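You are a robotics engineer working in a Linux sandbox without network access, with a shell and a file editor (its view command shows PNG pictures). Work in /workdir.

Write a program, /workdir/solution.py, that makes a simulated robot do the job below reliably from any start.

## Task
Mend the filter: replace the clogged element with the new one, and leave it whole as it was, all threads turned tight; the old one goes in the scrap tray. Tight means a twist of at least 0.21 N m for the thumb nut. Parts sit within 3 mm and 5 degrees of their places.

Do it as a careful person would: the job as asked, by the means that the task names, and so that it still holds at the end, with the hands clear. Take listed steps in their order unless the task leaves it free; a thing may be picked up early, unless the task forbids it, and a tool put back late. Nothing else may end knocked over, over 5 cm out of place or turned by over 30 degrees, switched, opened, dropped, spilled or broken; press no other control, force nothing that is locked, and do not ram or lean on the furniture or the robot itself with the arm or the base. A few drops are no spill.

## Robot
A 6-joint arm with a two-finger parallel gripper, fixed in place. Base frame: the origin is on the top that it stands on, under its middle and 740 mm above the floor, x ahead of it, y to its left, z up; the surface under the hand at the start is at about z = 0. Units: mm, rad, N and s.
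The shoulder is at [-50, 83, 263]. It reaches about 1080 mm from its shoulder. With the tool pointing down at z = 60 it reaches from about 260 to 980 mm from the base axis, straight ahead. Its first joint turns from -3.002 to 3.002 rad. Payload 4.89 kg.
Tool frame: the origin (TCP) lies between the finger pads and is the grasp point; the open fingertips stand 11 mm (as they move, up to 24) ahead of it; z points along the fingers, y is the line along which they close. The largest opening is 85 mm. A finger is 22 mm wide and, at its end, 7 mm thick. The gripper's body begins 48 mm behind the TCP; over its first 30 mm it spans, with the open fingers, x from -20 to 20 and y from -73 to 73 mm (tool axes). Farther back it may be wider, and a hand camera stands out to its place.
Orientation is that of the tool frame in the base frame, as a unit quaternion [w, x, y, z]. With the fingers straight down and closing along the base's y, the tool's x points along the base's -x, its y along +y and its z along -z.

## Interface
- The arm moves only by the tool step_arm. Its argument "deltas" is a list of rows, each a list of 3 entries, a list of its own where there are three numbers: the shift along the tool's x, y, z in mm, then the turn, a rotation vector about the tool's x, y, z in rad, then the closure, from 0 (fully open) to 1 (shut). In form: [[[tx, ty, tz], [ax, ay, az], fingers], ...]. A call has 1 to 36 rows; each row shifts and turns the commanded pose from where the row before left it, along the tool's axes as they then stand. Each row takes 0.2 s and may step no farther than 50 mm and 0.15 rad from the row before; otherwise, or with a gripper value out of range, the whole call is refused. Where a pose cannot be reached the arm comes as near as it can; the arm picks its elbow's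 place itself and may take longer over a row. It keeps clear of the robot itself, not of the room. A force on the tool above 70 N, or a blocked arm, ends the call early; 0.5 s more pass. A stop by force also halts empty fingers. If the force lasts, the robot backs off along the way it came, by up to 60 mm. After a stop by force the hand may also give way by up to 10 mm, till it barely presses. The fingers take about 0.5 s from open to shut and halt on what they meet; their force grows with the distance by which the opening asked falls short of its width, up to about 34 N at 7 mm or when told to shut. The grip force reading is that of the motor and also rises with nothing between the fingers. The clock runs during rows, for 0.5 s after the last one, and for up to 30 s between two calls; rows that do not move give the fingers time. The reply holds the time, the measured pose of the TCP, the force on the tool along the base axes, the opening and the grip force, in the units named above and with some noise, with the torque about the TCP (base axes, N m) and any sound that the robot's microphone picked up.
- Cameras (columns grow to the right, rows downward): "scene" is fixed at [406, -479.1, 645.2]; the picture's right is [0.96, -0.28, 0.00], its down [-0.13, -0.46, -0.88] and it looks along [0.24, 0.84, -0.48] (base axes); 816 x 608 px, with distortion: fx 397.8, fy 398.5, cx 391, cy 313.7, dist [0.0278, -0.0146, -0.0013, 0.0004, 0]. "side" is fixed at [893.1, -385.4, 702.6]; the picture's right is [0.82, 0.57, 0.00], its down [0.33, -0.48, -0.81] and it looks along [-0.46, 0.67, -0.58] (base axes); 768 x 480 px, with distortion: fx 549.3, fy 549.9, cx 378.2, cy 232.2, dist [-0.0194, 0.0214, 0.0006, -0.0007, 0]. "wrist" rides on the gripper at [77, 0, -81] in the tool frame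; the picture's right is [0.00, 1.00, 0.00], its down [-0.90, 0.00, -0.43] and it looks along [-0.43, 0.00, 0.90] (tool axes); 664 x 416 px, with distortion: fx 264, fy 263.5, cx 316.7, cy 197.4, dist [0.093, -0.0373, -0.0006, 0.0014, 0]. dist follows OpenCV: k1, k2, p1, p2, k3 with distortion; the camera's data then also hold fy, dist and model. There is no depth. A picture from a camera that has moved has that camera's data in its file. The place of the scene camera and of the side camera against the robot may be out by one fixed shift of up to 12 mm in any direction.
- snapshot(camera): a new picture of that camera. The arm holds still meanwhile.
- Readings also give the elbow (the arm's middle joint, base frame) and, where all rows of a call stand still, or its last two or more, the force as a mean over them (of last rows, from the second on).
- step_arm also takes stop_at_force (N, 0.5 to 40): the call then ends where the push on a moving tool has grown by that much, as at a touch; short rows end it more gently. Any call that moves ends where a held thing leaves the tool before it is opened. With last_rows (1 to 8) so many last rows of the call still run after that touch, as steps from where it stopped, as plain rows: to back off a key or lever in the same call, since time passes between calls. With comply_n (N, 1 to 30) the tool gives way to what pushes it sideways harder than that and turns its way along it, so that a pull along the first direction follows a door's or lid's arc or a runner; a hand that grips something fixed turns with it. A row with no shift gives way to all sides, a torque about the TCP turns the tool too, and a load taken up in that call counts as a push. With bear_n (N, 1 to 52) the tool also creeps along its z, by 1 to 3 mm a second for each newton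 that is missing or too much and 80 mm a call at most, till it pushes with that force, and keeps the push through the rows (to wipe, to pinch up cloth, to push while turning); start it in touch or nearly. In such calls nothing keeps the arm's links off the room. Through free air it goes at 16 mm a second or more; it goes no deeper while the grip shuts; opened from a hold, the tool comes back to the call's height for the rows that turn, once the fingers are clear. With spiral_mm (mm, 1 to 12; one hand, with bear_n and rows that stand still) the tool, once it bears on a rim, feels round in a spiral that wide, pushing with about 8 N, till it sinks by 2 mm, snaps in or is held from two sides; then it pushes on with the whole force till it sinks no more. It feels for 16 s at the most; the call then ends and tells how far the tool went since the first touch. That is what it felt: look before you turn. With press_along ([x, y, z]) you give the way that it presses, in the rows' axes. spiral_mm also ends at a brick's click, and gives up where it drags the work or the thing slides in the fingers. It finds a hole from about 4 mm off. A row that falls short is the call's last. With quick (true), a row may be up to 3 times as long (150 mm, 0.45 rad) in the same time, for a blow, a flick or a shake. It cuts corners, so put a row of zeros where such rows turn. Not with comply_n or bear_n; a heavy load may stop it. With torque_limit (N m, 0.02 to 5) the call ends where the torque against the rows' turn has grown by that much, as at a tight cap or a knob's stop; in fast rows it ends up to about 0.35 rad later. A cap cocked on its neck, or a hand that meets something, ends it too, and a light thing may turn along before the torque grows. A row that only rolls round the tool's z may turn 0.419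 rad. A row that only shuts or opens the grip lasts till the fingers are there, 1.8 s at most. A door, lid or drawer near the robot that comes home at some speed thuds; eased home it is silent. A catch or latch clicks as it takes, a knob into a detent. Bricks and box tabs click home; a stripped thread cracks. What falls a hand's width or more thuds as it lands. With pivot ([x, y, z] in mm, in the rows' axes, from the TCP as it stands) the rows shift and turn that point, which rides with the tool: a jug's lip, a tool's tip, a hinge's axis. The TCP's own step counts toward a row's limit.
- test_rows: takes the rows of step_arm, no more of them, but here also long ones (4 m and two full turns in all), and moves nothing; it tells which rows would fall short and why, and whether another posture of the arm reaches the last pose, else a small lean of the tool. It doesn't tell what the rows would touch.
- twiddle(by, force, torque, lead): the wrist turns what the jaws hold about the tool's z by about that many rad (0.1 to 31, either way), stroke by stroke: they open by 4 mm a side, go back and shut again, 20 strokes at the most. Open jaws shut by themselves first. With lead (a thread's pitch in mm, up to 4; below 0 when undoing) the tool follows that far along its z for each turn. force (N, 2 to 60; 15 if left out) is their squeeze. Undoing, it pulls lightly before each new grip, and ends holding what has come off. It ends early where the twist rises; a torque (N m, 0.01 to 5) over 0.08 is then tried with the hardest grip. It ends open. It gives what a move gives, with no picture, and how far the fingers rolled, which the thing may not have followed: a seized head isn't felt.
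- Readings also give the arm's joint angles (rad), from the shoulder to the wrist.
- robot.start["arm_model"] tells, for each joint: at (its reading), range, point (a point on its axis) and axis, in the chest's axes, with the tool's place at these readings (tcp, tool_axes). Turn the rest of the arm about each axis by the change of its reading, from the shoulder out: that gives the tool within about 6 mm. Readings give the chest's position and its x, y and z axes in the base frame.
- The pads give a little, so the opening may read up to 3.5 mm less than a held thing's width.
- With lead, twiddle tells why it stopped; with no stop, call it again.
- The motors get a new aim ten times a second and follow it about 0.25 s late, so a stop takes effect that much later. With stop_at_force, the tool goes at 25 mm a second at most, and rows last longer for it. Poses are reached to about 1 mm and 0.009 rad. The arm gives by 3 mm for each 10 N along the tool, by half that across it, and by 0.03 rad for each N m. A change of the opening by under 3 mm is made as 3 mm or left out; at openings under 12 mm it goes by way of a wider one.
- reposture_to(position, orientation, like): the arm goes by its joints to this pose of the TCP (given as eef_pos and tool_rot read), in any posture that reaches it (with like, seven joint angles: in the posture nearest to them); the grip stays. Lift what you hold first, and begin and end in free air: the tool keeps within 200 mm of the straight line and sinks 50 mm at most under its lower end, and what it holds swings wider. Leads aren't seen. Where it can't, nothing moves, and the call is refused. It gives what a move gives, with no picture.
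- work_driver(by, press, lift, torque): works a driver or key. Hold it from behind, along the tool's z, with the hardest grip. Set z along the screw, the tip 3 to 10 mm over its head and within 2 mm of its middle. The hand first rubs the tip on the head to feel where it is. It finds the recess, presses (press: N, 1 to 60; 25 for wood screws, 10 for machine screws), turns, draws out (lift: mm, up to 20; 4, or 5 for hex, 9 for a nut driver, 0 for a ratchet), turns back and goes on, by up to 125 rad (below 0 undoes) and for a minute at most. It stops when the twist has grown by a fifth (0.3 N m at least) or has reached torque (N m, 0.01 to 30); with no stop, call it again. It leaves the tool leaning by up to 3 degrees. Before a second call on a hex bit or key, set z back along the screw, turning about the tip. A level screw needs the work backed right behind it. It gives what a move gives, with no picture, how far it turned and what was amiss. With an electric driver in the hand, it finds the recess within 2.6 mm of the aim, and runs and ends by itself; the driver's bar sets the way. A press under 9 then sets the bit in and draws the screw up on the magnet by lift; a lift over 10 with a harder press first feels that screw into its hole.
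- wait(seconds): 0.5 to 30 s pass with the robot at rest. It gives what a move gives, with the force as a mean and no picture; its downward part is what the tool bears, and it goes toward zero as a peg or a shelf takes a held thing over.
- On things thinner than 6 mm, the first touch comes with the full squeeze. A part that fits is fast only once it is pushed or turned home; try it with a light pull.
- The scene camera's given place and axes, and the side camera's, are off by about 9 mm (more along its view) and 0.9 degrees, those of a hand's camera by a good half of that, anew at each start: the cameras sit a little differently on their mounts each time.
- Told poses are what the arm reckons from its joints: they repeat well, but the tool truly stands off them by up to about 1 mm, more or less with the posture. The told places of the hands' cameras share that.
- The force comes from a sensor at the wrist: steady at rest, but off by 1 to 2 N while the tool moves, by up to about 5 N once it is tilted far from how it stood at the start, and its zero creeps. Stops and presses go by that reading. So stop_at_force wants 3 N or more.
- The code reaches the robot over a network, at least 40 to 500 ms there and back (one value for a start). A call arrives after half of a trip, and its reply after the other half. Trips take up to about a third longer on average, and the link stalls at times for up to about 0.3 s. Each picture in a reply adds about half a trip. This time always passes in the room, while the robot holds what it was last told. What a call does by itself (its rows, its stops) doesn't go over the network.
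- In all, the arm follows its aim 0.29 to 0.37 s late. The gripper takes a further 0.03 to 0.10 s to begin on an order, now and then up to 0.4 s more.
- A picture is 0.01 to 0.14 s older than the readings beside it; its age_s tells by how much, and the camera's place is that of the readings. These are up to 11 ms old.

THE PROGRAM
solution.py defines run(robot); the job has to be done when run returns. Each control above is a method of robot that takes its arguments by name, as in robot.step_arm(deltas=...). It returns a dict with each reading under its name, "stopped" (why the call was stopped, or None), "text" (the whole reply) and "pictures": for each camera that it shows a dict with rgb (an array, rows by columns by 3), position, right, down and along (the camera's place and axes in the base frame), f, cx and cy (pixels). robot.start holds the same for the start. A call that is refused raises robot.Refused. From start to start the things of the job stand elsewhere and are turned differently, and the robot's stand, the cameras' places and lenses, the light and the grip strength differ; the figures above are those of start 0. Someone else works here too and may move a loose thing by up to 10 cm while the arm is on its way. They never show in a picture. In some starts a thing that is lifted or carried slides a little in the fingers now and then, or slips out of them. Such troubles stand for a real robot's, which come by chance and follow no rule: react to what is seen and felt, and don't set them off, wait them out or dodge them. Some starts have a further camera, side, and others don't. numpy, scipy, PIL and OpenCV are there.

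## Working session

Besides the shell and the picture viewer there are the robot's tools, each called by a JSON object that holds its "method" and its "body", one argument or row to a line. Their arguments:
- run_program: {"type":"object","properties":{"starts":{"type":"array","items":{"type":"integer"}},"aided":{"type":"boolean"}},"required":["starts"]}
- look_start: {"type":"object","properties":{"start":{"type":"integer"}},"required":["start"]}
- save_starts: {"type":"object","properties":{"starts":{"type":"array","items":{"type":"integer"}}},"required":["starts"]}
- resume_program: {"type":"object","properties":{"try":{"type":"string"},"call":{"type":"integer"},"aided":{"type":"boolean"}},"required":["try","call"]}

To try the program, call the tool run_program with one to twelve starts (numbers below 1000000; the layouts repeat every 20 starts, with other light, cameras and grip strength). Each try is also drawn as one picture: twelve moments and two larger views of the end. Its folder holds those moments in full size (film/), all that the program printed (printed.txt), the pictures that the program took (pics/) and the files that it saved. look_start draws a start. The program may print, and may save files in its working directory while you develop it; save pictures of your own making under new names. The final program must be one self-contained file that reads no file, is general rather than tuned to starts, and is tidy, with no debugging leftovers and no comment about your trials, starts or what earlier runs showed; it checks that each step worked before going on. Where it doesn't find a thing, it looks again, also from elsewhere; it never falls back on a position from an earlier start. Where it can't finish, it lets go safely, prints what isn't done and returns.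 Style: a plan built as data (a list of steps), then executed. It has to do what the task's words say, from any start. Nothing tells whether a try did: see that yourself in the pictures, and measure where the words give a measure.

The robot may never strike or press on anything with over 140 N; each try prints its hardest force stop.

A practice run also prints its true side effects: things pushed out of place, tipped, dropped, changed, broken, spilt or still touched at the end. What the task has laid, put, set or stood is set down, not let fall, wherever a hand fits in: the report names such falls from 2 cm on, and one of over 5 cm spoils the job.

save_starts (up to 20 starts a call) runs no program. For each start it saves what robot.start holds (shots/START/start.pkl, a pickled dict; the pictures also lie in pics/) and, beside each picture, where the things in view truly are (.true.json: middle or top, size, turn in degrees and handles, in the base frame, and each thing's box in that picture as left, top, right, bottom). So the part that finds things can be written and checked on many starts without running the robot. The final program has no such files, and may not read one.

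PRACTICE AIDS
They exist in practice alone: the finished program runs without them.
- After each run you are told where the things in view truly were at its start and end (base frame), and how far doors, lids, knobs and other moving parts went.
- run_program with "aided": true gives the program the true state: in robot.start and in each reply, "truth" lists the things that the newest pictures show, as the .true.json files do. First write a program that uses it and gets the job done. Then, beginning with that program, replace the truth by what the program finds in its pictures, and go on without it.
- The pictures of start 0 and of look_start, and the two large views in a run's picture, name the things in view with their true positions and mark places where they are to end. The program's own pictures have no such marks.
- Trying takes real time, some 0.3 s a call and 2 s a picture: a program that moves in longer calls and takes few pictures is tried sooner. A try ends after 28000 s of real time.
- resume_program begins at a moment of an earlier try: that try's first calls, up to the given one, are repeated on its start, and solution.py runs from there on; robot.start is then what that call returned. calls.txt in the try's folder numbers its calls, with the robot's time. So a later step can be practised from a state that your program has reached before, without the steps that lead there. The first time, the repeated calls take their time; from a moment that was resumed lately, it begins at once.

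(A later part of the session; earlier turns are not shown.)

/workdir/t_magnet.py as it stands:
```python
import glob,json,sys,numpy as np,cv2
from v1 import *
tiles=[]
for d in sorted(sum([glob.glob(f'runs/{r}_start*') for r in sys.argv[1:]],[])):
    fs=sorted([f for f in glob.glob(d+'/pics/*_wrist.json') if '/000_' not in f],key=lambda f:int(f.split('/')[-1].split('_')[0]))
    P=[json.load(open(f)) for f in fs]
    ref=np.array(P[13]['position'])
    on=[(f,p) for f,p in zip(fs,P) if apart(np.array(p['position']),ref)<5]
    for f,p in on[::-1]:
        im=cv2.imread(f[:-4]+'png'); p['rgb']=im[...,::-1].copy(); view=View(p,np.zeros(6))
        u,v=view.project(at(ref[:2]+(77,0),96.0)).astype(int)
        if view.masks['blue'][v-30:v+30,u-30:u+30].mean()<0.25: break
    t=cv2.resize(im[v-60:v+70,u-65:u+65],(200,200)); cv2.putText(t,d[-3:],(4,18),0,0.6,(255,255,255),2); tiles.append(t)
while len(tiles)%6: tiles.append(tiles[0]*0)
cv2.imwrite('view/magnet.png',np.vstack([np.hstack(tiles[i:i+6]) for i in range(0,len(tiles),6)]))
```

View /workdir/view/magnet.png

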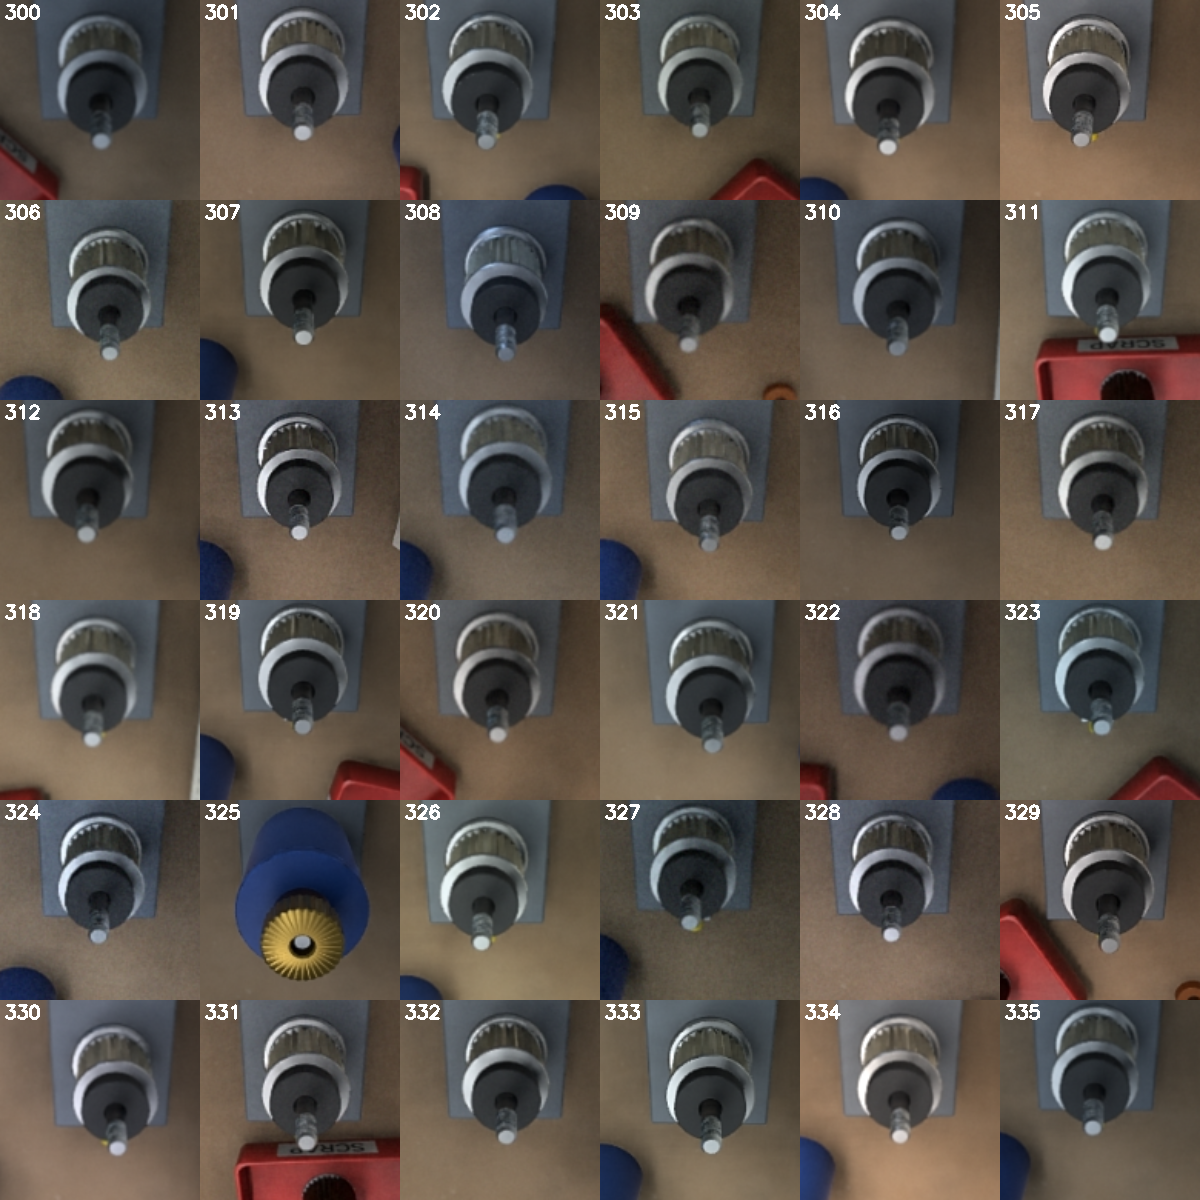

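{"method": "run_program", "body": {
  "starts": [336,337,338,339,340,341,342,343,344,345,346,347]
}}

```text
start 336: the program ran to its end; ended at 734 s after 392 calls; force stops 0; side effects: none; picture: runs/046_start336/film.png
truly, at the start (base frame, mm): new element middle [734.0, 260.0, 25.0], turned -54.0 degrees; filter housing middle [550.0, 240.0, 73.0], turned 0.0 degrees; sealing collar middle [550.0, 240.0, 116.0], turned 0.0 degrees; thumb nut middle [550.0, 240.0, 129.0], turned 0.0 degrees; scrap tray top [875.0, 221.0, 4.0], turned 133.0 degrees
truly, at the end (base frame, mm): new element middle [551.0, 240.0, 65.0], turned -54.0 degrees; filter housing middle [550.0, 240.0, 73.0], turned 0.0 degrees; sealing collar middle [550.0, 240.0, 116.0], turned 0.0 degrees; thumb nut middle [550.0, 240.0, 129.0], turned 122.0 degrees; clogged element middle [874.0, 224.0, 29.0], turned 0.0 degrees; scrap tray top [875.0, 221.0, 4.0], turned 133.0 degrees; scrap tray middle [875.0, 221.0, 15.0], turned -47.0 degrees; torch middle [930.0, 65.0, 22.0], turned -13.0 degrees
Setback: the fingers missed the magnet ring; trying again.
The nut took a twist of 0.33 N m.
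The filter is whole again with the new element, and the old one is in the scrap tray.

start 337: the program ran to its end; ended at 628 s after 376 calls; force stops 0; side effects: none; picture: runs/046_start337/film.png
truly, at the start (base frame, mm): new element middle [605.0, 269.0, 25.0], turned 156.0 degrees; filter housing middle [550.0, 190.0, 73.0], turned 0.0 degrees; sealing collar middle [550.0, 190.0, 116.0], turned 0.0 degrees; thumb nut middle [550.0, 190.0, 129.0], turned 0.0 degrees; scrap tray top [840.0, 194.0, 4.0], turned -66.0 degrees
truly, at the end (base frame, mm): new element middle [550.0, 190.0, 65.0], turned 156.0 degrees; filter housing middle [550.0, 191.0, 73.0], turned 0.0 degrees; sealing collar middle [550.0, 190.0, 116.0], turned 23.0 degrees; thumb nut middle [550.0, 190.0, 129.0], turned -179.0 degrees; clogged element middle [839.0, 193.0, 29.0], turned 0.0 degrees; scrap tray top [840.0, 194.0, 4.0], turned -66.0 degrees; scrap tray middle [840.0, 194.0, 15.0], turned 114.0 degrees; torch middle [930.0, 15.0, 22.0], turned -13.0 degrees; leaflet middle [623.0, 511.0, 133.0], turned 9.0 degrees
The nut took a twist of 0.32 N m.
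The filter is whole again with the new element, and the old one is in the scrap tray.

start 338: the program ran to its end; ended at 755 s after 387 calls; force stops 0; side effects: none; picture: runs/046_start338/film.png
truly, at the start (base frame, mm): new element middle [759.0, 94.0, 25.0], turned 143.0 degrees; filter housing middle [450.0, 90.0, 73.0], turned 0.0 degrees; sealing collar middle [450.0, 90.0, 116.0], turned 0.0 degrees; thumb nut middle [450.0, 90.0, 129.0], turned 0.0 degrees; scrap tray top [630.0, -13.0, 4.0], turned -82.0 degrees; leaflet middle [512.0, 261.0, 133.0], turned 0.0 degrees
truly, at the end (base frame, mm): new element middle [451.0, 90.0, 65.0], turned 143.0 degrees; filter housing middle [449.0, 90.0, 73.0], turned 0.0 degrees; sealing collar middle [450.0, 90.0, 116.0], turned 0.0 degrees; thumb nut middle [450.0, 90.0, 129.0], turned 135.0 degrees; clogged element middle [630.0, -15.0, 29.0], turned 0.0 degrees; scrap tray top [630.0, -13.0, 4.0], turned -82.0 degrees; scrap tray middle [630.0, -13.0, 15.0], turned 98.0 degrees; torch middle [830.0, -85.0, 22.0], turned -13.0 degrees; leaflet middle [512.0, 261.0, 133.0], turned 0.0 degrees
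The nut took a twist of 0.40 N m.
The filter is whole again with the new element, and the old one is in the scrap tray.

start 339: the program ran to its end; ended at 711 s after 381 calls; force stops 0; side effects: none; picture: runs/046_start339/film.png
truly, at the start (base frame, mm): new element middle [871.0, 156.0, 25.0], turned 44.0 degrees; filter housing middle [550.0, 90.0, 73.0], turned 0.0 degrees; sealing collar middle [550.0, 90.0, 116.0], turned 0.0 degrees; thumb nut middle [550.0, 90.0, 129.0], turned 0.0 degrees; scrap tray top [724.0, 154.0, 4.0], turned 166.0 degrees; scrap tray middle [724.0, 154.0, 15.0], turned -14.0 degrees
truly, at the end (base frame, mm): new element middle [551.0, 90.0, 65.0], turned 44.0 degrees; filter housing middle [549.0, 90.0, 73.0], turned 0.0 degrees; sealing collar middle [550.0, 90.0, 116.0], turned 0.0 degrees; thumb nut middle [550.0, 90.0, 129.0], turned 139.0 degrees; clogged element middle [723.0, 155.0, 29.0], turned 0.0 degrees; scrap tray top [724.0, 154.0, 4.0], turned 166.0 degrees; scrap tray middle [724.0, 154.0, 15.0], turned -14.0 degrees; leaflet middle [462.0, 370.0, 133.0], turned -8.0 degrees; torch middle [930.0, -85.0, 22.0], turned -13.0 degrees
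The nut took a twist of 0.31 N m.
The filter is whole again with the new element, and the old one is in the scrap tray.

start 340: the program ran to its end; ended at 723 s after 449 calls; force stops 0; side effects: none; picture: runs/046_start340/film.png
truly, at the start (base frame, mm): new element middle [617.0, 298.0, 25.0], turned -61.0 degrees; filter housing middle [500.0, 190.0, 73.0], turned 0.0 degrees; sealing collar middle [500.0, 190.0, 116.0], turned 0.0 degrees; thumb nut middle [500.0, 190.0, 129.0], turned 0.0 degrees; scrap tray top [600.0, 83.0, 4.0], turned 42.0 degrees; leaflet middle [509.0, 454.0, 133.0], turned -3.0 degrees
truly, at the end (base frame, mm): new element middle [500.0, 189.0, 65.0], turned -35.0 degrees; filter housing middle [501.0, 190.0, 73.0], turned 0.0 degrees; sealing collar middle [500.0, 190.0, 116.0], turned 0.0 degrees; thumb nut middle [500.0, 190.0, 129.0], turned 174.0 degrees; clogged element middle [600.0, 84.0, 29.0], turned -6.0 degrees; scrap tray top [600.0, 83.0, 4.0], turned 42.0 degrees; scrap tray middle [600.0, 83.0, 15.0], turned -138.0 degrees; torch middle [880.0, 15.0, 22.0], turned -13.0 degrees; leaflet middle [509.0, 454.0, 133.0], turned -3.0 degrees
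Setback: the new element slipped out of the fingers; trying again.
The nut took a twist of 0.29 N m.
The filter is whole again with the new element, and the old one is in the scrap tray.

start 341: the program ran to its end; ended at 639 s after 393 calls; force stops 0; side effects: none; picture: runs/046_start341/film.png
truly, at the start (base frame, mm): new element middle [600.0, 37.0, 25.0], turned -11.0 degrees; filter housing middle [500.0, 140.0, 73.0], turned 0.0 degrees; sealing collar middle [500.0, 140.0, 116.0], turned 0.0 degrees; thumb nut middle [500.0, 140.0, 129.0], turned 0.0 degrees; scrap tray top [724.0, 180.0, 4.0], turned 7.0 degrees; leaflet middle [569.0, 410.0, 133.0], turned -15.0 degrees
truly, at the end (base frame, mm): new element middle [501.0, 140.0, 65.0], turned -11.0 degrees; filter housing middle [500.0, 140.0, 73.0], turned 9.0 degrees; sealing collar middle [500.0, 140.0, 116.0], turned -63.0 degrees; thumb nut middle [500.0, 140.0, 129.0], turned -173.0 degrees; clogged element middle [724.0, 181.0, 29.0], turned 0.0 degrees; scrap tray top [724.0, 180.0, 4.0], turned 7.0 degrees; scrap tray middle [724.0, 180.0, 15.0], turned -173.0 degrees; leaflet middle [569.0, 410.0, 133.0], turned -15.0 degrees; torch middle [880.0, -35.0, 22.0], turned -13.0 degrees
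Setback: the sealing collar slipped out of the fingers; trying again.
Setback: the filter housing is no longer where it was; trying again.
The nut took a twist of 0.30 N m.
The filter is whole again with the new element, and the old one is in the scrap tray.

start 342: the program ran to its end; ended at 723 s after 409 calls; force stops 0; side effects: none; picture: runs/046_start342/film.png
truly, at the start (base frame, mm): new element middle [723.0, 134.0, 25.0], turned -2.0 degrees; filter housing middle [500.0, 140.0, 73.0], turned 0.0 degrees; sealing collar middle [500.0, 140.0, 116.0], turned 0.0 degrees; thumb nut middle [500.0, 140.0, 129.0], turned 0.0 degrees; scrap tray top [663.0, 33.0, 4.0], turned 176.0 degrees; leaflet middle [461.0, 410.0, 133.0], turned -16.0 degrees
truly, at the end (base frame, mm): new element middle [500.0, 139.0, 65.0], turned -2.0 degrees; filter housing middle [499.0, 139.0, 73.0], turned 0.0 degrees; sealing collar middle [500.0, 140.0, 116.0], turned 0.0 degrees; thumb nut middle [500.0, 140.0, 129.0], turned 131.0 degrees; clogged element middle [662.0, 32.0, 29.0], turned -8.0 degrees; scrap tray top [663.0, 33.0, 4.0], turned 176.0 degrees; scrap tray middle [663.0, 33.0, 15.0], turned -4.0 degrees; torch middle [880.0, -35.0, 22.0], turned -13.0 degrees
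The nut took a twist of 0.32 N m.
The filter is whole again with the new element, and the old one is in the scrap tray.

start 343: the program ran to its end; ended at 665 s after 378 calls; force stops 0; side effects: none; picture: runs/046_start343/film.png
truly, at the start (base frame, mm): new element middle [598.0, 45.0, 25.0], turned -87.0 degrees; filter housing middle [500.0, 140.0, 73.0], turned 0.0 degrees; sealing collar middle [500.0, 140.0, 116.0], turned 0.0 degrees; thumb nut middle [500.0, 140.0, 129.0], turned 0.0 degrees; scrap tray top [674.0, 183.0, 4.0], turned -40.0 degrees; scrap tray middle [674.0, 183.0, 15.0], turned 140.0 degrees; leaflet middle [556.0, 428.0, 133.0], turned 6.0 degrees
truly, at the end (base frame, mm): new element middle [499.0, 140.0, 65.0], turned -86.0 degrees; filter housing middle [501.0, 140.0, 73.0], turned 0.0 degrees; sealing collar middle [500.0, 140.0, 116.0], turned 0.0 degrees; thumb nut middle [500.0, 140.0, 129.0], turned 133.0 degrees; clogged element middle [674.0, 184.0, 29.0], turned 0.0 degrees; scrap tray top [674.0, 183.0, 4.0], turned -40.0 degrees; scrap tray middle [674.0, 183.0, 15.0], turned 140.0 degrees; leaflet middle [556.0, 428.0, 133.0], turned 6.0 degrees; torch middle [880.0, -35.0, 22.0], turned -13.0 degrees
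The nut took a twist of 0.31 N m.
The filter is whole again with the new element, and the old one is in the scrap tray.

start 344: the program ran to its end; ended at 652 s after 430 calls; force stops 0; side effects: none; picture: runs/046_start344/film.png
truly, at the start (base frame, mm): new element middle [437.0, 81.0, 25.0], turned 100.0 degrees; filter housing middle [400.0, 190.0, 73.0], turned 0.0 degrees; sealing collar middle [400.0, 190.0, 116.0], turned 0.0 degrees; thumb nut middle [400.0, 190.0, 129.0], turned 0.0 degrees; scrap tray top [650.0, 300.0, 4.0], turned 180.0 degrees; leaflet middle [383.0, 502.0, 133.0], turned -2.0 degrees; scrap tray middle [650.0, 300.0, 15.0], turned 0.0 degrees
truly, at the end (base frame, mm): new element middle [400.0, 191.0, 65.0], turned 100.0 degrees; filter housing middle [400.0, 191.0, 73.0], turned 0.0 degrees; sealing collar middle [400.0, 190.0, 116.0], turned 0.0 degrees; thumb nut middle [400.0, 190.0, 129.0], turned 117.0 degrees; clogged element middle [649.0, 302.0, 29.0], turned 0.0 degrees; scrap tray top [650.0, 300.0, 4.0], turned -180.0 degrees; scrap tray middle [650.0, 300.0, 15.0], turned 0.0 degrees; leaflet middle [383.0, 502.0, 133.0], turned -2.0 degrees; torch middle [780.0, 15.0, 22.0], turned -13.0 degrees
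The nut took a twist of 0.27 N m.
The filter is whole again with the new element, and the old one is in the scrap tray.

start 345: the program ran to its end; ended at 630 s after 384 calls; force stops 0; side effects: none; picture: runs/046_start345/film.png
truly, at the start (base frame, mm): new element middle [749.0, 74.0, 25.0], turned 84.0 degrees; filter housing middle [550.0, 140.0, 73.0], turned 0.0 degrees; sealing collar middle [550.0, 140.0, 116.0], turned 0.0 degrees; thumb nut middle [550.0, 140.0, 129.0], turned 0.0 degrees; scrap tray top [800.0, 250.0, 4.0], turned 180.0 degrees
truly, at the end (base frame, mm): new element middle [551.0, 140.0, 65.0], turned 82.0 degrees; filter housing middle [550.0, 140.0, 73.0], turned 0.0 degrees; sealing collar middle [550.0, 140.0, 116.0], turned -4.0 degrees; thumb nut middle [550.0, 140.0, 129.0], turned -174.0 degrees; clogged element middle [800.0, 250.0, 29.0], turned 0.0 degrees; scrap tray top [800.0, 250.0, 4.0], turned 180.0 degrees; scrap tray middle [800.0, 250.0, 15.0], turned 0.0 degrees; leaflet middle [485.0, 407.0, 133.0], turned 16.0 degrees; torch middle [930.0, -35.0, 22.0], turned -13.0 degrees
Setback: the fingers missed the sealing collar; trying again.
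The nut took a twist of 0.31 N m.
The filter is whole again with the new element, and the old one is in the scrap tray.

start 346: the program ran to its end; ended at 606 s after 377 calls; force stops 0; side effects: none; picture: runs/046_start346/film.png
truly, at the start (base frame, mm): new element middle [486.0, 161.0, 25.0], turned -88.0 degrees; filter housing middle [400.0, 90.0, 73.0], turned 0.0 degrees; sealing collar middle [400.0, 90.0, 116.0], turned 0.0 degrees; thumb nut middle [400.0, 90.0, 129.0], turned 0.0 degrees; scrap tray top [650.0, 200.0, 4.0], turned 180.0 degrees
truly, at the end (base frame, mm): new element middle [399.0, 89.0, 65.0], turned -88.0 degrees; filter housing middle [400.0, 89.0, 73.0], turned 0.0 degrees; sealing collar middle [400.0, 90.0, 116.0], turned -1.0 degrees; thumb nut middle [400.0, 90.0, 129.0], turned 136.0 degrees; clogged element middle [650.0, 201.0, 29.0], turned 0.0 degrees; scrap tray top [650.0, 200.0, 4.0], turned 180.0 degrees; scrap tray middle [650.0, 200.0, 15.0], turned 0.0 degrees; torch middle [780.0, -85.0, 22.0], turned -13.0 degrees; leaflet middle [344.0, 407.0, 133.0], turned -7.0 degrees
The nut took a twist of 0.45 N m.
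The filter is whole again with the new element, and the old one is in the scrap tray.

start 347: the program ran to its end; ended at 735 s after 382 calls; force stops 0; side effects: none; picture: runs/046_start347/film.png
truly, at the start (base frame, mm): new element middle [693.0, 279.0, 25.0], turned 68.0 degrees; filter housing middle [550.0, 240.0, 73.0], turned 0.0 degrees; sealing collar middle [550.0, 240.0, 116.0], turned 0.0 degrees; thumb nut middle [550.0, 240.0, 129.0], turned 0.0 degrees; scrap tray top [800.0, 350.0, 4.0], turned 180.0 degrees; leaflet middle [424.0, 460.0, 133.0], turned -11.0 degrees; scrap tray middle [800.0, 350.0, 15.0], turned 0.0 degrees
truly, at the end (base frame, mm): new element middle [551.0, 240.0, 65.0], turned 69.0 degrees; filter housing middle [550.0, 240.0, 73.0], turned 0.0 degrees; sealing collar middle [550.0, 240.0, 116.0], turned -9.0 degrees; thumb nut middle [550.0, 240.0, 129.0], turned 117.0 degrees; clogged element middle [798.0, 352.0, 29.0], turned 0.0 degrees; scrap tray top [800.0, 350.0, 4.0], turned -180.0 degrees; scrap tray middle [800.0, 350.0, 15.0], turned 0.0 degrees; torch middle [930.0, 65.0, 22.0], turned -13.0 degrees; leaflet middle [424.0, 460.0, 133.0], turned -11.0 degrees
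The nut took a twist of 0.41 N m.
The filter is whole again with the new element, and the old one is in the scrap tray.
```

```bash
cd /workdir; python3 t_magnet.py 046; cmp solution.py final_v6.py && echo "solution.py is the tested file"; grep -c "_log\|truth\|INJECT" solution.py; for r in 040 043 044 046; do echo $r slips: $(grep -l slipped runs/${r}_*/printed.txt | wc -l) missed/moved: $(grep -l "missed\|no longer" runs/${r}_*/printed.txt | wc -l); done; cat runs/04[0346]_*/printed.txt | grep -o "twist of [0-9.]*" | sort | sed -n '1p;$p'
```

```text
solution.py is the tested file
0
040 slips: 4 missed/moved: 1
043 slips: 1 missed/moved: 2
044 slips: 4 missed/moved: 3
046 slips: 2 missed/moved: 3
twist of 0.25
twist of 0.45
```

View /workdir/view/magnet.png

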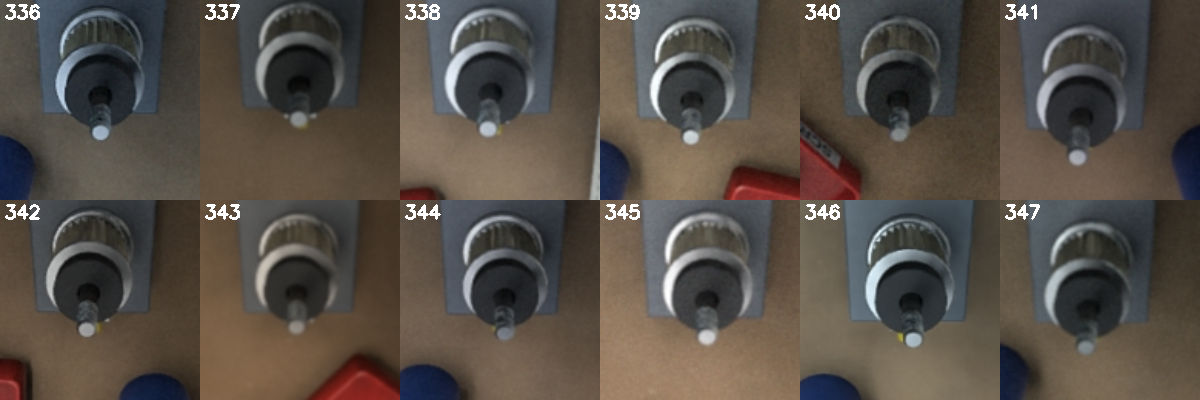

